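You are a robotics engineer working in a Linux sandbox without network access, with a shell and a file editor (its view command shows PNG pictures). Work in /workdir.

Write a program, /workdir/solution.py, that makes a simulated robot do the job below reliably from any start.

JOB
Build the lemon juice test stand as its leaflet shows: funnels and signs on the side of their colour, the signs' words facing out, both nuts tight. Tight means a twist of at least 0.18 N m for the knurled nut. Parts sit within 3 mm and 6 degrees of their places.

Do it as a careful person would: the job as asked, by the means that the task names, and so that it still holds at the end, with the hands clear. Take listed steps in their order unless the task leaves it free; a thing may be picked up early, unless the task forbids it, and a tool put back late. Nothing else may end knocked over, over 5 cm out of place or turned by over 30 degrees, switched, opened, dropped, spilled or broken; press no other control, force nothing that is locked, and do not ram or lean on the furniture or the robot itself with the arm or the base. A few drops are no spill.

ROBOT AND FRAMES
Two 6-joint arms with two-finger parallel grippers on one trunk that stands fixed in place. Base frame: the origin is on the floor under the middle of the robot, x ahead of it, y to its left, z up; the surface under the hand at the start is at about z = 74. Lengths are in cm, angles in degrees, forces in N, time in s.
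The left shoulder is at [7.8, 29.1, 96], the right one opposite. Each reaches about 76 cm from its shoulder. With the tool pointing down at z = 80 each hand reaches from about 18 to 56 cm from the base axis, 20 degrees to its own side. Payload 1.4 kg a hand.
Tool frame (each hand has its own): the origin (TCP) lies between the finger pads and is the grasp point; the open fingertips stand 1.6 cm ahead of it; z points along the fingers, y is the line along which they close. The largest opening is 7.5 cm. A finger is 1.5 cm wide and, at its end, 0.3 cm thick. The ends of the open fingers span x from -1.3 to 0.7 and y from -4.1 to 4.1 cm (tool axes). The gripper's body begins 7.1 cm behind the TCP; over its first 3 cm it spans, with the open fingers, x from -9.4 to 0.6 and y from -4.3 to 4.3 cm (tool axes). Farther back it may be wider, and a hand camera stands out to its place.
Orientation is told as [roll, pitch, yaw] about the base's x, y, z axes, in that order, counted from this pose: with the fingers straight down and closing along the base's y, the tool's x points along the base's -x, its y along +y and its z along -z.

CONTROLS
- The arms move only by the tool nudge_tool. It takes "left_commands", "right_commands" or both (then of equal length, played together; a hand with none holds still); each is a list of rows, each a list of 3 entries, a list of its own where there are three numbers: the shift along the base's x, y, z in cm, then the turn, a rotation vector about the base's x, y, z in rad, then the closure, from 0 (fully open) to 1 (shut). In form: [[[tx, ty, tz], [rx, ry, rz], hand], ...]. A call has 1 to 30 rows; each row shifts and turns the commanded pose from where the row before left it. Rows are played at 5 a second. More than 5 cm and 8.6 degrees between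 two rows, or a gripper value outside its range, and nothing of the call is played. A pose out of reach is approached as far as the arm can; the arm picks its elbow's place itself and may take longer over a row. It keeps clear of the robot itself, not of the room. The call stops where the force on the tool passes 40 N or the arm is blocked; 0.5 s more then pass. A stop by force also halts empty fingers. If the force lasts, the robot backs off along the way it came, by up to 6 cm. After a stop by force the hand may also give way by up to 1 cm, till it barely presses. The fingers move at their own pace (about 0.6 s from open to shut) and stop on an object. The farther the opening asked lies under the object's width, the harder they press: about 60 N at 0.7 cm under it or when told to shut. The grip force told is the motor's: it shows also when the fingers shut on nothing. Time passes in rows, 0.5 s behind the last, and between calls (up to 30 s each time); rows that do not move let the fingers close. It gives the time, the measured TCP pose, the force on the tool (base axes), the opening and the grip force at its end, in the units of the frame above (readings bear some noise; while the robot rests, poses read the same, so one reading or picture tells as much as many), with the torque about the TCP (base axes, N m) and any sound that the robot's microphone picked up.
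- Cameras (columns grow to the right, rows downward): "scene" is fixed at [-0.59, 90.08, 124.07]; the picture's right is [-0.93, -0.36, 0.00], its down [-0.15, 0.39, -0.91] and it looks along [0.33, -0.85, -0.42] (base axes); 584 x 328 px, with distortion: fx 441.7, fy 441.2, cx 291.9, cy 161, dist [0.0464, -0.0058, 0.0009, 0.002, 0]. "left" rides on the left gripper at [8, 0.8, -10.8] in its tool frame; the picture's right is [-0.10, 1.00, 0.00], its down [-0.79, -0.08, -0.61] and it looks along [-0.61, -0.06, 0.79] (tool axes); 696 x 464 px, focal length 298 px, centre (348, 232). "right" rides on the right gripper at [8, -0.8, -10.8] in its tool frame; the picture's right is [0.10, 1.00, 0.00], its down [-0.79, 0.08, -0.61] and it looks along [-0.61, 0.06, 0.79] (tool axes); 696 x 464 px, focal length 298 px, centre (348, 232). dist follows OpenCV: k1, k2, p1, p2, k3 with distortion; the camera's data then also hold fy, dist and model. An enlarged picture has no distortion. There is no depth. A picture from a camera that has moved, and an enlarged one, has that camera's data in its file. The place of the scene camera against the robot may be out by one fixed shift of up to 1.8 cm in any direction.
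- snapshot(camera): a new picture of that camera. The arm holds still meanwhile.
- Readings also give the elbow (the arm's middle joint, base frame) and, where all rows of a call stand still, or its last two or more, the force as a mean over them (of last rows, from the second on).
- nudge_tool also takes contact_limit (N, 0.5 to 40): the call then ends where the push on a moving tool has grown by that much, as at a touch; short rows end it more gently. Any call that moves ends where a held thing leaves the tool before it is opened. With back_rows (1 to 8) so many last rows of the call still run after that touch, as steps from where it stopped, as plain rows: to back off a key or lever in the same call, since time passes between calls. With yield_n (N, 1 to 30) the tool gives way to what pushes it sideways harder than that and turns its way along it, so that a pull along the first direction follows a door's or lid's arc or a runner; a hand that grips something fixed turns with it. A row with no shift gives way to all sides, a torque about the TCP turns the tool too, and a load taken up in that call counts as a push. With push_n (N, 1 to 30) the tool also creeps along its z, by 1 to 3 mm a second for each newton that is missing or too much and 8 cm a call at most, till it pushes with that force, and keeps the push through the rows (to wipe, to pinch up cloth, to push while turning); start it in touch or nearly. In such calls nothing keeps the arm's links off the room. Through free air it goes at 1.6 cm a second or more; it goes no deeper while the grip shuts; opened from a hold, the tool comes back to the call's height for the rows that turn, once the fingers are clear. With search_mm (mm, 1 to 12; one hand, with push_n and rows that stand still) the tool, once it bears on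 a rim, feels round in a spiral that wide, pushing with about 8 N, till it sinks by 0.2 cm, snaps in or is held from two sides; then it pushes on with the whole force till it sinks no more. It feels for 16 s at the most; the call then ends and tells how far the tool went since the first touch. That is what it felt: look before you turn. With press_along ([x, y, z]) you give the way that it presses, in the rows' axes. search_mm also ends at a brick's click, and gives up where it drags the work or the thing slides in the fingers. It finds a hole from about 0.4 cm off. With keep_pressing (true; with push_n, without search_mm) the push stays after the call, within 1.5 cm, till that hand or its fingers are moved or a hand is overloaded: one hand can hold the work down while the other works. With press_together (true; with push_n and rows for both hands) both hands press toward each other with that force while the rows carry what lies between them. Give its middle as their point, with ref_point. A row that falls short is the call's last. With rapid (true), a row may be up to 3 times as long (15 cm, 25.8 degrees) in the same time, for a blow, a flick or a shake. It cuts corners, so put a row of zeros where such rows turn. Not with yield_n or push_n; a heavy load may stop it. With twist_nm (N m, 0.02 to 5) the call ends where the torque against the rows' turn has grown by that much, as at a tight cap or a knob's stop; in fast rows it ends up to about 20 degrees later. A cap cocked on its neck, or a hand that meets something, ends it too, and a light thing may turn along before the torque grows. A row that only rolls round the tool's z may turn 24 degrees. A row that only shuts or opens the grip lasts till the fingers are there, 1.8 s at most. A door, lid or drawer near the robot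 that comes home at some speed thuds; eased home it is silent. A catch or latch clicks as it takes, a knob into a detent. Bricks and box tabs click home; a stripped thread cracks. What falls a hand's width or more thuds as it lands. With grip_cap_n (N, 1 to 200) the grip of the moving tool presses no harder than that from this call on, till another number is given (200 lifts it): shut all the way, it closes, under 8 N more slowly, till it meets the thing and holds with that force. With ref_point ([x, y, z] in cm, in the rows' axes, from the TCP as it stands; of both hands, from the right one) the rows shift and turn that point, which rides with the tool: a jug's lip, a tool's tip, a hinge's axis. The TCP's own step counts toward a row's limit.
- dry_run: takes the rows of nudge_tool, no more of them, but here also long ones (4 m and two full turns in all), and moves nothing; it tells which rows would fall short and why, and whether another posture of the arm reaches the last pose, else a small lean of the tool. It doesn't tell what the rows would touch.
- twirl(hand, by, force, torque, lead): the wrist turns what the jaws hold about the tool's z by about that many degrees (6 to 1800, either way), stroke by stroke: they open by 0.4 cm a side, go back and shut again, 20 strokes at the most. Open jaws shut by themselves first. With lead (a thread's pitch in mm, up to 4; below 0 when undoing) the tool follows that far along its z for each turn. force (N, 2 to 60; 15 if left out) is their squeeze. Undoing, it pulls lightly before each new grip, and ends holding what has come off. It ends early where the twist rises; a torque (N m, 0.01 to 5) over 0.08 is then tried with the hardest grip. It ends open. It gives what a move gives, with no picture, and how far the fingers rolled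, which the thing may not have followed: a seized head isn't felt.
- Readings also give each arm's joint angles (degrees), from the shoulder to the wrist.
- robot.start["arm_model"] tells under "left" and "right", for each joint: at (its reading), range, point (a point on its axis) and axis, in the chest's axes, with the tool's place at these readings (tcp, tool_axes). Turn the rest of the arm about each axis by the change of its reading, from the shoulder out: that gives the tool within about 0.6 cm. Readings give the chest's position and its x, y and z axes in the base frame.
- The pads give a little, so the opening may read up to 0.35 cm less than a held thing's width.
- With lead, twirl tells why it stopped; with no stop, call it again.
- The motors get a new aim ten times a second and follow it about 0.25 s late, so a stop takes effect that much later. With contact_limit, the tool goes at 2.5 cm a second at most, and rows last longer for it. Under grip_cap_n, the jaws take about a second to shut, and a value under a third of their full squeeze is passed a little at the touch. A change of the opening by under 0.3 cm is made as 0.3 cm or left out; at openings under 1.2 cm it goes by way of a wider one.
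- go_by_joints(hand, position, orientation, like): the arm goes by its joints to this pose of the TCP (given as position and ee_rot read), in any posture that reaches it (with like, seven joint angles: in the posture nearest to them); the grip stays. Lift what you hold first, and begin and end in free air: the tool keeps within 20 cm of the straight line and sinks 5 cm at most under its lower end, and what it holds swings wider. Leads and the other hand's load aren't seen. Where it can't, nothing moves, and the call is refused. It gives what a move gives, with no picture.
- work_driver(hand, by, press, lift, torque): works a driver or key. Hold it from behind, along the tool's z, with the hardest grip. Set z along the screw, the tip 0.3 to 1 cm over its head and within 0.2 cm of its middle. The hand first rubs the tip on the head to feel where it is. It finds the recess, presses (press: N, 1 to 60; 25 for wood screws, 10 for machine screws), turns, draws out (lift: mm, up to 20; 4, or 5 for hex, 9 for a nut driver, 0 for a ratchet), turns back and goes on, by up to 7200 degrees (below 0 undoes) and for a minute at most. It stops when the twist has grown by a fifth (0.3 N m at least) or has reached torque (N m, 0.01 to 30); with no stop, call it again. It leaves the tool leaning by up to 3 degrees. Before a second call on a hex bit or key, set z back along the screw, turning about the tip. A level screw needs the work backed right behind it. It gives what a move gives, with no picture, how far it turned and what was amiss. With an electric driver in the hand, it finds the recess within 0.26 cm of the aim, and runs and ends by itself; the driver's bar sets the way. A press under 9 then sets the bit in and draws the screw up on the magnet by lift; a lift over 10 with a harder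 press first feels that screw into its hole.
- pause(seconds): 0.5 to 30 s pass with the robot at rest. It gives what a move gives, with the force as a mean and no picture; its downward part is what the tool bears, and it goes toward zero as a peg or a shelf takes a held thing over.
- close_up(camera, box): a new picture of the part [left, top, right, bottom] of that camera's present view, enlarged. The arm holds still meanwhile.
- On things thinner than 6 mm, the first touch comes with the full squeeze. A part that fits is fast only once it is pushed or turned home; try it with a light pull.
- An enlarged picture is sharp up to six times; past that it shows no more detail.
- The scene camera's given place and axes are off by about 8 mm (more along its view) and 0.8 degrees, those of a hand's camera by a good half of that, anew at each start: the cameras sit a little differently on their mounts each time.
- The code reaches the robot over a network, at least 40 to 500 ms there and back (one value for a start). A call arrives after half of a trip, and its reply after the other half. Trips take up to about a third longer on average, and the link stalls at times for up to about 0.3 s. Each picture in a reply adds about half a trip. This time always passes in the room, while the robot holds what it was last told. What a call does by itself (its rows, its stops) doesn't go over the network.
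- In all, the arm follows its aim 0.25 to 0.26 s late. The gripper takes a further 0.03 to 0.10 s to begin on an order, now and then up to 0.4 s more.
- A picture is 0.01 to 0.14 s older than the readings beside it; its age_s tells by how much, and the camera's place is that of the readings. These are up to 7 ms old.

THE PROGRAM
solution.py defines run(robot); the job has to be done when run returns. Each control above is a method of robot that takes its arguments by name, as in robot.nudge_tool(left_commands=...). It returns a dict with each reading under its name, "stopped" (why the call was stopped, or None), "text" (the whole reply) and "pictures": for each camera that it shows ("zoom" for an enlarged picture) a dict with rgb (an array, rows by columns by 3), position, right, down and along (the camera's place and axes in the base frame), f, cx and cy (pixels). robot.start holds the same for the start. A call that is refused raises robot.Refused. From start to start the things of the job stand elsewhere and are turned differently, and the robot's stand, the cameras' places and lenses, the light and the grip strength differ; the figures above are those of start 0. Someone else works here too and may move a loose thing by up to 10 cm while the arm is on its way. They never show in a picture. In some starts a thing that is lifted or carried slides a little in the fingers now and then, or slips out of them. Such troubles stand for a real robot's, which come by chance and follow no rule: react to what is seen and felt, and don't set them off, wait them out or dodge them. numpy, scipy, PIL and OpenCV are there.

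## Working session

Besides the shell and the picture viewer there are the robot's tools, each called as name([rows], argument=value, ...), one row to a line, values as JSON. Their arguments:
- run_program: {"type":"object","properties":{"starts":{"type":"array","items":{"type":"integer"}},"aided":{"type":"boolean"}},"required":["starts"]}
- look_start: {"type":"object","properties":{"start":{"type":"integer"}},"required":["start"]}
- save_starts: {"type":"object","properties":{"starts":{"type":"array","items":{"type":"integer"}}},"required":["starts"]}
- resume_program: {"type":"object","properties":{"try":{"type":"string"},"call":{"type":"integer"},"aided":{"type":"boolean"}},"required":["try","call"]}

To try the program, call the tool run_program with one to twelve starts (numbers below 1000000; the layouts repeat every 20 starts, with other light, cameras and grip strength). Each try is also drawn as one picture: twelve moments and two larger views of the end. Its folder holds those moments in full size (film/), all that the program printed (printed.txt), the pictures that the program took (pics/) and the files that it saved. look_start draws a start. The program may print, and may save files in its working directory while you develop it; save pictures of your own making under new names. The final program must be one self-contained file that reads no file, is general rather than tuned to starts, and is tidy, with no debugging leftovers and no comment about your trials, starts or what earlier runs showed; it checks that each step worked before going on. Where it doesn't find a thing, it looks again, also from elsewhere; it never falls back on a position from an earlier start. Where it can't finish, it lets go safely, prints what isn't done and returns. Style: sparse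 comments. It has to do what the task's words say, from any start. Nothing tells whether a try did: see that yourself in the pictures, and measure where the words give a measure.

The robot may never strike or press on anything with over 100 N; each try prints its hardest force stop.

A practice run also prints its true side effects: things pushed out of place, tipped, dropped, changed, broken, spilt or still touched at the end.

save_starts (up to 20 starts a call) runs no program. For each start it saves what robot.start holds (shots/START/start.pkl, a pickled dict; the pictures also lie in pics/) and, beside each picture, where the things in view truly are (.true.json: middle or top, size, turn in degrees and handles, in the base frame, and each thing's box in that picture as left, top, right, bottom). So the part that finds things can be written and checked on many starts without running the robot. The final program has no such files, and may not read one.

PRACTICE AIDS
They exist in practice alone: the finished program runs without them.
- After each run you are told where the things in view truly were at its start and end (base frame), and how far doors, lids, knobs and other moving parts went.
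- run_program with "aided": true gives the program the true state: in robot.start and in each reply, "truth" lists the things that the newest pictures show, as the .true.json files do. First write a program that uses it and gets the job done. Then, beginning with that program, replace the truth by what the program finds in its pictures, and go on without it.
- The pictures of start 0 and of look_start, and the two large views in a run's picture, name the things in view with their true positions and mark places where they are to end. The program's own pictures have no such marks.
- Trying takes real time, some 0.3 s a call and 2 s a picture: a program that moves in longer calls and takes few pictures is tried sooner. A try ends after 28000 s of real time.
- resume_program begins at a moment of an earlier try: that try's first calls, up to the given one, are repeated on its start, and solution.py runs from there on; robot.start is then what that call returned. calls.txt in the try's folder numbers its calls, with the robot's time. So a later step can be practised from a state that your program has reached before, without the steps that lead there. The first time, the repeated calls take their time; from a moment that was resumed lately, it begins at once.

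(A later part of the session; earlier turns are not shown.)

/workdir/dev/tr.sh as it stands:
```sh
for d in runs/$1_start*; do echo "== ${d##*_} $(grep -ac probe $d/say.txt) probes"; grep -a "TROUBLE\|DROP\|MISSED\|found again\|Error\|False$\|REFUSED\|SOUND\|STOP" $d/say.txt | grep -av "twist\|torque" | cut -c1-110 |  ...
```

run_program(starts=[80,86,94,93,81,82,88,91,89,84,87,92], aided=true)

```text
start 80: the program ran to its end; ended at 2044 s after 901 calls; force stops 0; side effects: none; picture: runs/047_start80/film.png
truly, at the start (base frame, cm): marble slab middle [44.0, 4.0, 75.1], turned -101.0 degrees; funnel bridge middle [30.9, 4.5, 74.6], turned -90.0 degrees; square post middle [52.0, 36.6, 81.4], turned -79.0 degrees; test glass middle [27.8, 44.2, 77.8], turned -43.0 degrees; blue sign middle [47.8, 27.7, 77.7], turned -79.0 degrees; blue funnel middle [66.7, -37.2, 76.7], turned -74.0 degrees; pip sieve middle [36.3, -21.1, 75.6], turned 177.0 degrees; reamer cone middle [21.5, 0.7, 76.7], turned 163.0 degrees; square post middle [53.3, 29.5, 81.4], turned -79.0 degrees; test glass middle [27.2, 35.1, 77.8], turned 159.0 degrees; red sign middle [46.1, 36.3, 77.7], turned -79.0 degrees; red funnel middle [53.4, -21.8, 76.7], turned -118.0 degrees; pip sieve middle [30.1, -34.3, 75.6], turned -23.0 degrees; reamer cone middle [40.6, -33.1, 76.7], turned -130.0 degrees; knurled nut middle [35.6, 23.3, 74.8], turned -103.0 degrees; knurled nut middle [23.8, 7.9, 74.8], turned 1.0 degrees
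truly, at the end (base frame, cm): marble slab middle [44.0, 4.0, 75.1], turned -101.0 degrees; funnel bridge middle [44.9, 3.9, 87.0], turned -101.0 degrees; square post middle [47.3, 16.0, 81.6], turned -103.0 degrees; test glass middle [45.9, 8.9, 79.3], turned -99.0 degrees; blue sign middle [41.9, 15.4, 77.5], turned -100.0 degrees; blue funnel middle [45.0, 9.2, 87.9], turned -101.0 degrees; pip sieve middle [43.9, -1.1, 91.2], turned -99.0 degrees; reamer cone middle [43.9, -1.0, 92.7], turned 170.0 degrees; square post middle [42.7, -8.5, 81.6], turned -103.0 degrees; test glass middle [44.0, -1.3, 79.3], turned 104.0 degrees; red sign middle [37.8, -5.8, 77.5], turned -101.0 degrees; red funnel middle [43.0, -1.0, 87.9], turned -99.0 degrees; pip sieve middle [45.9, 9.1, 91.2], turned -11.0 degrees; reamer cone middle [45.9, 9.2, 92.7], turned -101.0 degrees; knurled nut middle [47.3, 16.0, 88.4], turned 111.0 degrees; knurled nut middle [42.7, -8.5, 88.4], turned 18.0 degrees
The stand is built.

start 86: the program ran to its end; ended at 1950 s after 1029 calls; force stops 0; side effects: none; picture: runs/047_start86/film.png
truly, at the start (base frame, cm): marble slab middle [47.3, -4.6, 75.1], turned -95.0 degrees; funnel bridge middle [32.9, -5.1, 74.6], turned -99.0 degrees; square post middle [55.6, 24.4, 81.4], turned -103.0 degrees; test glass middle [23.8, 6.8, 77.8], turned 177.0 degrees; blue sign middle [48.1, 17.9, 77.7], turned -103.0 degrees; blue funnel middle [51.6, -39.6, 76.7], turned -171.0 degrees; pip sieve middle [34.2, -29.4, 75.6], turned -32.0 degrees; reamer cone middle [22.3, -10.5, 76.7], turned 155.0 degrees; square post middle [54.0, 17.4, 81.4], turned -103.0 degrees; test glass middle [31.9, 26.6, 77.8], turned -8.0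 degrees; red sign middle [50.1, 26.5, 77.7], turned -103.0 degrees; red funnel middle [51.5, -27.2, 76.7], turned -93.0 degrees; pip sieve middle [28.2, -47.7, 75.6], turned -142.0 degrees; reamer cone middle [40.0, -40.9, 76.7], turned 64.0 degrees; knurled nut middle [38.0, 17.3, 74.8], turned -160.0 degrees; knurled nut middle [28.3, 18.2, 74.8], turned 131.0 degrees
truly, at the end (base frame, cm): marble slab middle [47.3, -4.6, 75.1], turned -95.0 degrees; funnel bridge middle [48.3, -4.7, 87.0], turned -95.0 degrees; square post middle [49.4, 7.8, 81.6], turned -97.0 degrees; test glass middle [47.8, -9.9, 79.3], turned 142.0 degrees; blue sign middle [44.0, 6.6, 77.5], turned 86.0 degrees; blue funnel middle [47.9, 0.6, 87.9], turned -96.0 degrees; pip sieve middle [47.9, -9.9, 91.2], turned -5.0 degrees; reamer cone middle [47.9, -9.9, 92.7], turned 85.0 degrees; square post middle [47.3, -17.1, 81.6], turned 173.0 degrees; test glass middle [48.7, 0.6, 79.3], turned -28.0 degrees; red sign middle [42.3, -15.0, 77.5], turned 85.0 degrees; red funnel middle [47.0, -9.8, 87.9], turned -95.0 degrees; pip sieve middle [48.9, 0.5, 91.2], turned -5.0 degrees; reamer cone middle [48.9, 0.5, 92.7], turned 85.0 degrees; knurled nut middle [47.3, -17.1, 88.4], turned 55.0 degrees; knurled nut middle [49.4, 7.8, 88.4], turned 110.0 degrees
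The stand is built.

start 94: the program ran to its end; ended at 2154 s after 1005 calls; force stops 0; side effects: none; picture: runs/047_start94/film.png
truly, at the start (base frame, cm): marble slab middle [41.5, -2.4, 75.1], turned -91.0 degrees; funnel bridge middle [30.5, -3.7, 74.6], turned -90.0 degrees; square post middle [51.6, 30.0, 81.4], turned -99.0 degrees; test glass middle [26.0, 15.2, 77.8], turned -179.0 degrees; blue sign middle [44.6, 23.1, 77.7], turned -99.0 degrees; blue funnel middle [61.3, -40.5, 76.7], turned 179.0 degrees; pip sieve middle [34.5, -25.9, 75.6], turned -113.0 degrees; reamer cone middle [54.2, -5.6, 76.7], turned 87.0 degrees; square post middle [50.5, 22.9, 81.4], turned -99.0 degrees; test glass middle [29.4, 34.8, 77.8], turned -97.0 degrees; red sign middle [46.1, 31.8, 77.7], turned -99.0 degrees; red funnel middle [50.6, -26.9, 76.7], turned 89.0 degrees; pip sieve middle [33.4, -46.8, 75.6], turned 117.0 degrees; reamer cone middle [22.9, -10.4, 76.7], turned -73.0 degrees; knurled nut middle [29.5, 22.9, 74.8], turned -105.0 degrees; knurled nut middle [44.5, 44.1, 74.8], turned -76.0 degrees
truly, at the end (base frame, cm): marble slab middle [41.5, -2.4, 75.1], turned -91.0 degrees; funnel bridge middle [42.5, -2.3, 87.0], turned -91.0 degrees; square post middle [42.8, 10.1, 81.6], turned -94.0 degrees; test glass middle [42.3, -7.6, 79.3], turned 149.0 degrees; blue sign middle [37.6, 8.6, 77.5], turned 90.0 degrees; blue funnel middle [41.7, 2.8, 87.9], turned -90.0 degrees; pip sieve middle [42.2, -7.6, 91.2], turned -92.0 degrees; reamer cone middle [42.1, -7.5, 92.7], turned 88.0 degrees; square post middle [42.3, -14.9, 81.6], turned 177.0 degrees; test glass middle [42.6, 2.9, 79.3], turned -143.0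 degrees; red sign middle [37.1, -13.1, 77.5], turned 89.0 degrees; red funnel middle [41.3, -7.5, 87.9], turned -91.0 degrees; pip sieve middle [42.6, 2.7, 91.2], turned 178.0 degrees; reamer cone middle [42.5, 2.8, 92.7], turned -2.0 degrees; knurled nut middle [42.3, -14.9, 88.4], turned -152.0 degrees; knurled nut middle [42.8, 10.1, 88.4], turned -59.0 degrees
truly, parts that move: right fridge door turns from 0 (shut) to 100 (open) degrees: 0 at the start, 0 to 0 on the way, 0 at the end
The stand is built.

start 93: the program ran to its end; ended at 3216 s after 1365 calls; force stops 0; side effects: none; picture: runs/047_start93/film.png
truly, at the start (base frame, cm): marble slab middle [63.7, 3.2, 75.1], turned 94.0 degrees; funnel bridge middle [47.8, 8.5, 74.6], turned -77.0 degrees; square post middle [65.9, 32.9, 81.4], turned -93.0 degrees; test glass middle [42.6, 30.5, 77.8], turned 28.0 degrees; blue sign middle [59.7, 25.2, 77.7], turned -93.0 degrees; blue funnel middle [68.9, -35.6, 76.7], turned 107.0 degrees; pip sieve middle [52.6, -24.9, 75.6], turned -69.0 degrees; reamer cone middle [45.6, -13.4, 76.7], turned -91.0 degrees; square post middle [65.5, 25.7, 81.4], turned -93.0 degrees; test glass middle [52.3, 35.1, 77.8], turned -139.0 degrees; red sign middle [60.1, 34.0, 77.7], turned -93.0 degrees; red funnel middle [67.7, -22.1, 76.7], turned 124.0 degrees; pip sieve middle [52.7, -43.4, 75.6], turned 151.0 degrees; reamer cone middle [35.3, -4.6, 76.7], turned -138.0 degrees; knurled nut middle [52.6, 27.6, 74.8], turned -127.0 degrees; knurled nut middle [42.7, 43.1, 74.8], turned -141.0 degrees
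truly, at the end (base frame, cm): marble slab middle [63.7, 3.2, 75.1], turned 94.0 degrees; funnel bridge middle [62.8, 3.1, 87.0], turned -86.0 degrees; square post middle [63.5, -9.3, 81.6], turned -179.0 degrees; test glass middle [63.0, -2.0, 79.3], turned 1.0 degrees; blue sign middle [68.6, -7.2, 77.5], turned 94.0 degrees; blue funnel middle [64.1, -2.0, 87.9], turned 94.0 degrees; pip sieve middle [62.4, 8.4, 91.2], turned 3.0 degrees; reamer cone middle [62.4, 8.4, 92.7], turned 3.0 degrees; square post middle [61.9, 15.6, 81.6], turned -88.0 degrees; test glass middle [62.4, 8.3, 79.3], turned -149.0 degrees; red sign middle [67.3, 14.3, 77.5], turned -86.0 degrees; red funnel middle [63.4, 8.4, 87.9], turned 94.0 degrees; pip sieve middle [63.3, -2.0, 91.2], turned -177.0 degrees; reamer cone middle [63.3, -2.0, 92.7], turned -177.0 degrees; knurled nut middle [61.9, 15.6, 88.4], turned -165.0 degrees; knurled nut middle [63.5, -9.3, 88.4], turned 113.0 degrees
The stand is built.

start 81: the program ran to its end; ended at 1769 s after 893 calls; force stops 0; side effects: none; picture: runs/047_start81/film.png
truly, at the start (base frame, cm): marble slab middle [44.3, -4.1, 75.1], turned -87.0 degrees; funnel bridge middle [28.2, -7.0, 74.6], turned -89.0 degrees; square post middle [49.5, 25.7, 81.4], turned -102.0 degrees; test glass middle [56.4, -1.3, 77.8], turned 109.0 degrees; blue sign middle [42.1, 19.1, 77.7], turned -102.0 degrees; blue funnel middle [55.5, -44.3, 76.7], turned 89.0 degrees; pip sieve middle [38.8, -25.3, 75.6], turned -91.0 degrees; reamer cone middle [25.4, -30.7, 76.7], turned -48.0 degrees; square post middle [47.9, 18.7, 81.4], turned -102.0 degrees; test glass middle [48.9, 37.4, 77.8], turned -65.0 degrees;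 red sign middle [44.0, 27.7, 77.7], turned -102.0 degrees; red funnel middle [50.8, -26.5, 76.7], turned 85.0 degrees; pip sieve middle [41.3, -38.9, 75.6], turned -85.0 degrees; reamer cone middle [28.9, -43.0, 76.7], turned -43.0 degrees; knurled nut middle [55.3, 7.1, 74.8], turned 172.0 degrees; knurled nut middle [33.4, 12.8, 74.8], turned 47.0 degrees
truly, at the end (base frame, cm): marble slab middle [44.3, -4.1, 75.1], turned -87.0 degrees; funnel bridge middle [45.2, -4.1, 87.0], turned -87.0 degrees; square post middle [44.6, 8.4, 81.6], turned -89.0 degrees; test glass middle [45.6, -9.3, 79.3], turned 112.0 degrees; blue sign middle [39.5, 6.4, 77.5], turned -87.0 degrees; blue funnel middle [43.9, 1.0, 87.9], turned -88.0 degrees; pip sieve middle [45.4, -9.4, 91.2], turned -87.0 degrees; reamer cone middle [45.4, -9.4, 92.7], turned 3.0 degrees; square post middle [46.0, -16.5, 81.6], turned -179.0 degrees; test glass middle [44.9, 1.1, 79.3], turned -123.0 degrees; red sign middle [40.7, -15.2, 77.5], turned 93.0 degrees; red funnel middle [44.5, -9.4, 87.9], turned -88.0 degrees; pip sieve middle [44.8, 1.0, 91.2], turned -88.0 degrees; reamer cone middle [44.8, 1.0, 92.7], turned 92.0 degrees; knurled nut middle [46.0, -16.5, 88.4], turned -150.0 degrees; knurled nut middle [44.6, 8.3, 88.4], turned 7.0 degrees
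The stand is built.

start 82: the program ran to its end; ended at 1881 s after 951 calls; force stops 0; side effects: none; picture: runs/047_start82/film.png
truly, at the start (base frame, cm): marble slab middle [47.9, 8.8, 75.1], turned -94.0 degrees; funnel bridge middle [32.6, 8.6, 74.6], turned -101.0 degrees; square post middle [49.1, 39.5, 81.4], turned -84.0 degrees; test glass middle [22.8, 22.5, 77.8], turned 170.0 degrees; blue sign middle [44.2, 30.9, 77.7], turned -84.0 degrees; blue funnel middle [63.2, -26.7, 76.7], turned 7.0 degrees; pip sieve middle [39.8, -14.0, 75.6], turned -93.0 degrees; reamer cone middle [29.7, -19.7, 76.7], turned 104.0 degrees; square post middle [49.9, 32.4, 81.4], turned -84.0 degrees; test glass middle [59.0, 50.7, 77.8], turned 119.0 degrees; red sign middle [43.3, 39.7, 77.7], turned -84.0 degrees; red funnel middle [51.6, -12.6, 76.7], turned -93.0 degrees; pip sieve middle [40.3, -30.6, 75.6], turned 64.0 degrees; reamer cone middle [26.3, -28.1, 76.7], turned -52.0 degrees; knurled nut middle [22.8, 14.8, 74.8], turned -20.0 degrees; knurled nut middle [30.7, 26.9, 74.8], turned -155.0 degrees
truly, at the end (base frame, cm): marble slab middle [47.9, 8.8, 75.1], turned -94.0 degrees; funnel bridge middle [48.9, 8.7, 87.0], turned -94.0 degrees; square post middle [49.8, 21.1, 81.6], turned -96.0 degrees; test glass middle [48.5, 3.6, 79.3], turned -120.0 degrees; blue sign middle [44.3, 19.9, 77.5], turned 86.0 degrees; blue funnel middle [48.4, 13.9, 87.9], turned -94.0 degrees; pip sieve middle [48.6, 3.5, 91.2], turned -94.0 degrees; reamer cone middle [48.7, 3.5, 92.7], turned 86.0 degrees; square post middle [48.1, -3.7, 81.6], turned -96.0 degrees; test glass middle [49.2, 13.9, 79.3], turned 86.0 degrees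; red sign middle [43.2, -1.7, 77.5], turned 86.0 degrees; red funnel middle [47.7, 3.6, 87.9], turned -94.0 degrees; pip sieve middle [49.4, 13.8, 91.2], turned 176.0 degrees; reamer cone middle [49.4, 13.8, 92.7], turned -4.0 degrees; knurled nut middle [48.1, -3.7, 88.4], turned -51.0 degrees; knurled nut middle [49.8, 21.1, 88.4], turned 56.0 degrees
The stand is built.

start 88: the program ran to its end; ended at 2076 s after 1068 calls; force stops 0; side effects: none; picture: runs/047_start88/film.png
truly, at the start (base frame, cm): marble slab middle [52.3, 8.3, 75.1], turned 99.0 degrees; funnel bridge middle [34.4, -13.3, 74.6], turned -86.0 degrees; square post middle [60.2, 44.1, 81.4], turned -70.0 degrees; test glass middle [36.0, 23.8, 77.8], turned -20.0 degrees; blue sign middle [57.4, 34.6, 77.7], turned -70.0 degrees; blue funnel middle [61.4, -30.3, 76.7], turned -100.0 degrees; pip sieve middle [48.9, -15.7, 75.6], turned -67.0 degrees; reamer cone middle [54.3, -40.4, 76.7], turned 140.0 degrees; square post middle [62.6, 37.3, 81.4], turned -70.0 degrees; test glass middle [75.6, 30.8, 77.8], turned 94.0 degrees; red sign middle [54.4, 42.9, 77.7], turned -70.0 degrees; red funnel middle [61.6, -15.5, 76.7], turned -93.0 degrees; pip sieve middle [48.5, -28.7, 75.6], turned -90.0 degrees; reamer cone middle [72.0, -26.9, 76.7], turned -92.0 degrees; knurled nut middle [45.0, 47.9, 74.8], turned -156.0 degrees; knurled nut middle [35.5, 30.9, 74.8], turned 5.0 degrees
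truly, at the end (base frame, cm): marble slab middle [52.3, 8.3, 75.1], turned 99.0 degrees; funnel bridge middle [51.3, 8.1, 87.0], turned -81.0 degrees; square post middle [53.2, -4.2, 81.6], turned -83.0 degrees; test glass middle [50.4, 13.3, 79.3], turned -26.0 degrees; blue sign middle [58.1, -1.8, 77.5], turned 99.0 degrees; blue funnel middle [53.1, 3.0, 87.9], turned 98.0 degrees; pip sieve middle [50.6, 13.3, 91.2], turned 8.0 degrees; reamer cone middle [52.4, 2.9, 92.7], turned -172.0 degrees; square post middle [49.4, 20.5, 81.6], turned -84.0 degrees; test glass middle [52.0, 3.0, 79.3], turned 58.0 degrees; red sign middle [54.8, 19.7, 77.5], turned 99.0 degrees; red funnel middle [51.5, 13.4, 87.9], turned 100.0 degrees; pip sieve middle [52.3, 2.9, 91.2], turned -82.0 degrees; reamer cone middle [50.6, 13.3, 92.7], turned -81.0 degrees; knurled nut middle [53.2, -4.2, 88.4], turned 110.0 degrees; knurled nut middle [49.4, 20.5, 88.4], turned 49.0 degrees
The stand is built.

start 91: the program ran to its end; ended at 2467 s after 1194 calls; force stops 0; side effects: none; picture: runs/047_start91/film.png
truly, at the start (base frame, cm): marble slab middle [58.0, -1.2, 75.1], turned 80.0 degrees; funnel bridge middle [41.0, 0.0, 74.6], turned -95.0 degrees; square post middle [61.7, 33.3, 81.4], turned -93.0 degrees; test glass middle [30.5, -6.9, 77.8], turned -15.0 degrees; blue sign middle [55.5, 25.6, 77.7], turned -93.0 degrees; blue funnel middle [71.3, -45.9, 76.7], turned 121.0 degrees; pip sieve middle [50.5, -24.3, 75.6], turned -109.0 degrees; reamer cone middle [31.7, -15.3, 76.7], turned -78.0 degrees; square post middle [61.3, 26.1, 81.4], turned -93.0 degrees; test glass middle [76.3, 28.4, 77.8], turned -35.0 degrees; red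 sign middle [55.9, 34.4, 77.7], turned -93.0 degrees; red funnel middle [65.0, -30.8, 76.7], turned 86.0 degrees; pip sieve middle [45.6, -47.4, 75.6], turned 3.0 degrees; reamer cone middle [37.8, -30.0, 76.7], turned 153.0 degrees; knurled nut middle [41.1, 17.7, 74.8], turned -1.0 degrees; knurled nut middle [39.2, 35.1, 74.8], turned 98.0 degrees
truly, at the end (base frame, cm): marble slab middle [58.0, -1.2, 75.1], turned 80.0 degrees; funnel bridge middle [57.0, -1.0, 87.0], turned -100.0 degrees; square post middle [54.8, -13.3, 81.6], turned -102.0 degrees; test glass middle [57.8, 4.1, 79.3], turned 21.0 degrees; blue sign middle [60.3, -12.6, 77.5], turned 80.0 degrees; blue funnel middle [56.8, -6.3, 87.9], turned 81.0 degrees; pip sieve middle [58.0, 4.2, 91.2], turned -10.0 degrees; reamer cone middle [58.0, 4.2, 92.7], turned -10.0 degrees; square post middle [59.1, 11.3, 81.6], turned -101.0 degrees; test glass middle [56.0, -6.1, 79.3], turned -73.0 degrees; red sign middle [63.7, 8.7, 77.5], turned 80.0 degrees; red funnel middle [58.9, 4.1, 87.9], turned 83.0 degrees; pip sieve middle [55.9, -6.3, 91.2], turned -11.0 degrees; reamer cone middle [56.0, -6.2, 92.7], turned 169.0 degrees; knurled nut middle [59.1, 11.3, 88.4], turned -23.0 degrees; knurled nut middle [54.8, -13.3, 88.4], turned 16.0 degrees
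The stand is built.

start 89: the program ran to its end; ended at 2371 s after 1210 calls; force stops 0; side effects: none; picture: runs/047_start89/film.png
truly, at the start (base frame, cm): marble slab middle [55.0, 8.3, 75.1], turned -81.0 degrees; funnel bridge middle [39.3, 5.6, 74.6], turned -97.0 degrees; square post middle [55.7, 37.7, 81.4], turned -90.0 degrees; test glass middle [38.8, 44.4, 77.8], turned 39.0 degrees; blue sign middle [49.9, 29.7, 77.7], turned -90.0 degrees; blue funnel middle [59.5, -37.7, 76.7], turned 129.0 degrees; pip sieve middle [41.3, -17.3, 75.6], turned -75.0 degrees; reamer cone middle [28.9, -10.3, 76.7], turned 172.0 degrees; square post middle [55.7, 30.5, 81.4], turned -90.0 degrees; test glass middle [32.5, 25.1, 77.8], turned 109.0 degrees; red sign middle [49.9, 38.5, 77.7], turned -90.0 degrees; red funnel middle [57.1, -14.4, 76.7], turned -80.0 degrees; pip sieve middle [40.6, -28.9, 75.6], turned -97.0 degrees; reamer cone middle [29.9, -20.4, 76.7], turned -113.0 degrees; knurled nut middle [38.7, 28.6, 74.8], turned 49.0 degrees; knurled nut middle [28.1, 11.5, 74.8], turned -154.0 degrees
truly, at the end (base frame, cm): marble slab middle [55.0, 8.3, 75.1], turned -81.0 degrees; funnel bridge middle [56.0, 8.5, 87.0], turned -81.0 degrees; square post middle [54.1, 20.7, 81.6], turned -83.0 degrees; test glass middle [55.2, 13.6, 79.3], turned -13.0 degrees; blue sign middle [49.3, 18.3, 77.5], turned 99.0 degrees; blue funnel middle [54.3, 13.4, 87.9], turned -81.0 degrees; pip sieve middle [56.6, 3.3, 91.2], turned 7.0 degrees; reamer cone middle [56.6, 3.3, 92.7], turned -173.0 degrees; square post middle [57.8, -3.9, 81.6], turned -173.0 degrees; test glass middle [56.8, 3.2, 79.3], turned 100.0 degrees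; red sign middle [52.5, -3.1, 77.5], turned 99.0 degrees; red funnel middle [55.8, 3.2, 87.9], turned -81.0 degrees; pip sieve middle [55.3, 13.5, 91.2], turned 10.0 degrees; reamer cone middle [55.3, 13.5, 92.7], turned -81.0 degrees; knurled nut middle [54.1, 20.7, 88.4], turned -123.0 degrees; knurled nut middle [57.8, -3.9, 88.4], turned 124.0 degrees
The stand is built.

start 84: the program ran to its end; ended at 2091 s after 1020 calls; force stops 0; side effects: none; picture: runs/047_start84/film.png
truly, at the start (base frame, cm): marble slab middle [50.4, 0.3, 75.1], turned -88.0 degrees; funnel bridge middle [34.8, 7.8, 74.6], turned -79.0 degrees; square post middle [56.1, 37.6, 81.4], turned -88.0 degrees; test glass middle [40.4, 38.7, 77.8], turned 7.0 degrees; blue sign middle [50.6, 29.4, 77.7], turned -88.0 degrees; blue funnel middle [60.9, -40.2, 76.7], turned 150.0 degrees; pip sieve middle [36.3, -16.1, 75.6], turned -70.0 degrees; reamer cone middle [25.4, -11.9, 76.7], turned -121.0 degrees; square post middle [56.4, 30.4, 81.4], turned -88.0 degrees; test glass middle [28.1, 39.3, 77.8], turned 68.0 degrees; red sign middle [50.2, 38.1, 77.7], turned -88.0 degrees; red funnel middle [49.3, -21.5, 76.7], turned -84.0 degrees; pip sieve middle [41.3, -35.0, 75.6], turned 161.0 degrees; reamer cone middle [25.7, -29.8, 76.7], turned -123.0 degrees; knurled nut middle [39.2, 31.6, 74.8], turned 21.0 degrees; knurled nut middle [23.2, -1.8, 74.8], turned -147.0 degrees
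truly, at the end (base frame, cm): marble slab middle [50.4, 0.3, 75.1], turned -88.0 degrees; funnel bridge middle [51.4, 0.4, 87.0], turned -87.0 degrees; square post middle [50.8, 12.8, 81.6], turned -90.0 degrees; test glass middle [51.5, -4.8, 79.3], turned -35.0 degrees; blue sign middle [45.7, 11.0, 77.5], turned 92.0 degrees; blue funnel middle [50.1, 5.5, 87.9], turned -89.0 degrees; pip sieve middle [51.8, -4.7, 91.2], turned -88.0 degrees; reamer cone middle [51.8, -4.6, 92.7], turned -177.0 degrees; square post middle [51.9, -12.1, 81.6], turned -179.0 degrees; test glass middle [51.1, 5.6, 79.3], turned -14.0 degrees; red sign middle [46.7, -10.6, 77.5], turned -88.0 degrees; red funnel middle [50.8, -4.7, 87.9], turned -87.0 degrees; pip sieve middle [51.0, 5.5, 91.2], turned -89.0 degrees; reamer cone middle [51.1, 5.4, 92.7], turned -89.0 degrees; knurled nut middle [50.8, 12.8, 88.4], turned 88.0 degrees; knurled nut middle [51.9, -12.1, 88.4], turned -113.0 degrees
The stand is built.

start 87: the program ran to its end; ended at 2132 s after 1034 calls; force stops 0; side effects: none; picture: runs/047_start87/film.png
truly, at the start (base frame, cm): marble slab middle [54.9, 2.7, 75.1], turned -75.0 degrees; funnel bridge middle [36.5, 1.5, 74.6], turned -91.0 degrees; square post middle [60.2, 32.2, 81.4], turned -94.0 degrees; test glass middle [32.3, 22.5, 77.8], turned -73.0 degrees; blue sign middle [53.9, 24.7, 77.7], turned -94.0 degrees; blue funnel middle [75.3, -34.0, 76.7], turned -168.0 degrees; pip sieve middle [39.6, -19.6, 75.6], turned 176.0 degrees; reamer cone middle [25.8, -27.3, 76.7], turned 147.0 degrees; square post middle [59.8, 25.1, 81.4], turned -94.0 degrees; test glass middle [42.4, 34.1, 77.8], turned -138.0 degrees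; red sign middle [54.5, 33.4, 77.7], turned -94.0 degrees; red funnel middle [55.6, -21.5, 76.7], turned 173.0 degrees; pip sieve middle [51.0, -34.0, 75.6], turned 165.0 degrees; reamer cone middle [36.8, -44.2, 76.7], turned -48.0 degrees; knurled nut middle [43.3, 43.3, 74.8], turned -138.0 degrees; knurled nut middle [26.7, 12.0, 74.8], turned -108.0 degrees
truly, at the end (base frame, cm): marble slab middle [54.9, 2.7, 75.1], turned -75.0 degrees; funnel bridge middle [55.8, 3.1, 87.0], turned -75.0 degrees; square post middle [52.6, 15.1, 81.6], turned -78.0 degrees; test glass middle [57.2, -2.1, 79.3], turned -57.0 degrees; blue sign middle [48.1, 12.2, 77.5], turned 105.0 degrees; blue funnel middle [53.5, 7.7, 87.9], turned -71.0 degrees; pip sieve middle [57.2, -1.9, 91.2], turned -164.0 degrees; reamer cone middle [57.2, -1.9, 92.7], turned -164.0 degrees; square post middle [59.1, -9.1, 81.6], turned -167.0 degrees; test glass middle [54.4, 8.0, 79.3], turned -151.0 degrees; red sign middle [53.7, -8.9, 77.5], turned 105.0 degrees; red funnel middle [56.2, -2.1, 87.9], turned -75.0 degrees; pip sieve middle [54.4, 7.9, 91.2], turned -165.0 degrees; reamer cone middle [54.4, 7.9, 92.7], turned 15.0 degrees; knurled nut middle [52.6, 15.1, 88.4], turned 152.0 degrees; knurled nut middle [59.1, -9.1, 88.4], turned -178.0 degrees
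The stand is built.

start 92: the program ran to its end; ended at 1857 s after 938 calls; force stops 0; side effects: none; picture: runs/047_start92/film.png
truly, at the start (base frame, cm): marble slab middle [53.2, -4.1, 75.1], turned -82.0 degrees; funnel bridge middle [40.1, -5.6, 74.6], turned -90.0 degrees; square post middle [53.8, 27.1, 81.4], turned -79.0 degrees; test glass middle [68.5, 37.5, 77.8], turned -29.0 degrees; blue sign middle [49.7, 18.1, 77.7], turned -79.0 degrees; blue funnel middle [72.2, -43.9, 76.7], turned 67.0 degrees; pip sieve middle [50.3, -40.1, 75.6], turned -23.0 degrees; reamer cone middle [31.5, -8.8, 76.7], turned -2.0 degrees; square post middle [55.2, 20.0, 81.4], turned -79.0 degrees; test glass middle [50.0, 38.3, 77.8], turned 62.0 degrees; red sign middle [48.0, 26.7, 77.7], turned -79.0 degrees; red funnel middle [64.6, -30.0, 76.7], turned -109.0 degrees; pip sieve middle [37.3, -43.4, 75.6], turned 157.0 degrees; reamer cone middle [36.9, -25.3, 76.7], turned 122.0 degrees; knurled nut middle [41.0, 12.9, 74.8], turned -76.0 degrees; knurled nut middle [38.1, 18.8, 74.8], turned -146.0 degrees
truly, at the end (base frame, cm): marble slab middle [53.2, -4.1, 75.1], turned -82.0 degrees; funnel bridge middle [54.1, -4.1, 87.0], turned -82.0 degrees; square post middle [52.5, 8.3, 81.6], turned -83.0 degrees; test glass middle [53.4, 1.2, 79.3], turned -66.0 degrees; blue sign middle [47.6, 5.9, 77.5], turned -82.0 degrees; blue funnel middle [52.4, 1.0, 87.9], turned -83.0 degrees; pip sieve middle [54.7, -9.2, 91.2], turned 7.0 degrees; reamer cone middle [54.7, -9.2, 92.7], turned 7.0 degrees; square post middle [55.9, -16.3, 81.6], turned -174.0 degrees; test glass middle [55.0, -9.2, 79.3], turned 10.0 degrees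; red sign middle [50.6, -15.5, 77.5], turned -82.0 degrees; red funnel middle [53.9, -9.3, 87.9], turned -82.0 degrees; pip sieve middle [53.3, 1.3, 91.2], turned -172.0 degrees; reamer cone middle [53.4, 1.2, 92.7], turned -172.0 degrees; knurled nut middle [55.9, -16.3, 88.4], turned -128.0 degrees; knurled nut middle [52.5, 8.3, 88.4], turned 52.0 degrees
The stand is built.
```

```bash
cd /workdir && sh dev/tr.sh 047 | head -200; wc -l src/*.py
```

```text
== start80 20 probes
      1     TROUBLE the fingers missed the bridge
      1     TROUBLE the blue funnel is not where it was
      1     found again blue funnel 1.22 [ 67.04 -36.87  76.51] 0
== start81 16 probes
== start82 15 probes
== start84 16 probes
      1    STOP 126 stopped in row 8 (left hand): the held thing left the tool; the commanded pose is now the measured
      1     DROP glass [44.66 33.98 80.1 ]
      1     TROUBLE the glass has slipped out
      1     found again glass 1.09 [39.86 38.74 77.82] 0
      1    STOP 318 stopped in row 6 (left hand): the held thing left the tool; the commanded pose is now the measured
      1     DROP bridge [32.87 15.78 81.91]
      1     TROUBLE the bridge has slipped out
      1     found again bridge 1.24 [32.65 15.46 74.6 ] 0
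== start86 17 probes
      1    MISSED 0.0
      1    STOP 773 stopped in row 29 (left hand): the held thing left the tool; the commanded pose is now the measure
== start87 16 probes
      1     TROUBLE the glass is not where it was
      1     found again glass 1.35 [46.85 37.95 77.87] 0
== start88 15 probes
      1    STOP 723 stopped in row 15 (right hand): the held thing left the tool; the commanded pose is now the measur
      1     TROUBLE the sieve is not where it was
      1     found again sieve 1.33 [ 48.32 -15.37  75.38] 0
      1    STOP 891 stopped in row 7 (left hand): the held thing left the tool; the commanded pose is now the measured
      1     DROP sieve [36.26 -0.22 76.78]
      1     TROUBLE the sieve has slipped out
      1     found again sieve 1.24 [35.81  0.06 75.8 ] 0
      1     TROUBLE the sieve is not where it was
== start89 19 probes
      1     TROUBLE the blue sign has not stayed where it was put
      1     found again blue sign 1.33 [50.06 17.8  77.14] 0
      2    MISSED 0.0
== start91 16 probes
      1     TROUBLE the nut is not where it was
      1     found again nut 1.22 [45.33 31.36 74.74] 0
      1    STOP 639 stopped in row 7 (right hand): the held thing left the tool; the commanded pose is now the measure
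      1     DROP nut [35.3  -5.67 77.03]
      1     TROUBLE the nut has slipped out
      1     found again nut 1.39 [35.26 -5.46 75.03] 0
      1    STOP 996 stopped in row 6 (right hand): the held thing left the tool; the commanded pose is now the measure
      1     DROP sieve [ 50.35 -22.98  83.96]
== start92 16 probes
== start93 16 probes
      1     TROUBLE the red sign is not where it was
      1     found again red sign 1.19 [59.54 34.06 77.68] 0
      1     TROUBLE the red sign is not where it was
      1     found again red sign 1.18 [59.48 34.06 77.66] 0
      1     TROUBLE the red sign is not where it was
      1     found again red sign 1.3 [59.61 34.09 77.58] 0
      1     TROUBLE the red sign is not where it was
      1     found again red sign 1.13 [59.71 34.02 76.87] 0
== start94 17 probes
      1    STOP 715 stopped in row 22 (left hand): the held thing left the tool; the commanded pose is now the measure
      1    STOP 773 stopped in row 8 (right hand): the held thing left the tool; the commanded pose is now the measure
      1     DROP blue funnel [ 60.7  -41.74  77.71]
      1     TROUBLE the blue funnel has slipped out
      1     found again blue funnel 1.1 [ 61.48 -41.85  76.79] 59
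      1     TROUBLE the bridge can't be made out
      1     TROUBLE the cone is not where it was
      1     found again cone 1.47 [ 24.47 -33.68  76.5 ] 0
   162 src/a_geom.py
   320 src/b_arm.py
   215 src/c_shapes.py
   182 src/d_vision.py
   150 src/e_room.py
   104 src/f_calib.py
   260 src/g_find.py
   309 src/h_plan.py
    87 src/i_survey.py
   448 src/j_hands.py
   277 src/k_job.py
  2514 total
```

```bash
cd /workdir && cat dev/tr.sh; cat mk.py; ls runs | tail -30; ls dev
```

```text
for d in runs/$1_start*; do echo "== ${d##*_} $(grep -ac probe $d/say.txt) probes"; grep -a "TROUBLE\|DROP\|MISSED\|found again\|Error\|False$\|REFUSED\|SOUND\|STOP" $d/say.txt | grep -av "twist\|torque" | cut -c1-110 | uniq -c | head -${2:-8}; done
"""python3 mk.py [final] [stop=NAME] [from=RUN:CALL[:START]] [extra.py]"""
import sys,glob,base64,zlib,re
src=''.join(open(f).read() for f in sorted(glob.glob('src/*.py')))
if 'final' in sys.argv:
    src=''.join(l for l in src.splitlines(True) if not l.rstrip().endswith('#dev')).rstrip()+'\n'
else:
    src+='\n'+open('dev/rec.py').read()
    for a in sys.argv[1:]:
        if a.startswith('stop='): src+=f'STOP_AT={a[5:]!r}\n'
        elif a.startswith('from='):
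            r,c,*s=a[5:].split(':');f=glob.glob(f'runs/{int(r):03d}_start{s[0] if s else "*"}/ck_{int(c):04d}_*.pkl')[0];print(f)
            src+=f'STATE=({int(c)},{base64.b64encode(zlib.compress(open(f,"rb").read()))!r})\n'
        else: src+=open(a).read()
compile(src,'solution.py','exec');open('solution.py','w').write(src)
041_start45
042_start61
042_start62
043_start61
044_start45
044_start46
044_start60
044_start63
044_start65
044_start66
044_start70
044_start74
044_start76
044_start77
044_start78
044_start79
045_start3
046_start3
047_start80
047_start81
047_start82
047_start84
047_start86
047_start87
047_start88
047_start89
047_start91
047_start92
047_start93
047_start94
an.py
base.py
c1.py
e1.py
e2.py
e3.py
e4.py
e5.py
e6.py
e7.py
e8.py
ed.py
g1.py
g2.py
g3.py
g4.py
g5.py
h1.py
lab.py
lean.py
mock.py
moves.py
mv.py
n1.py
n2.py
n3.py
n4.py
near.py
p1.py
q1.py
q7.py
rec.py
s1.py
stat.py
t1.py
t2.py
t3.py
t5.py
tr.sh
x_wrist.py
```

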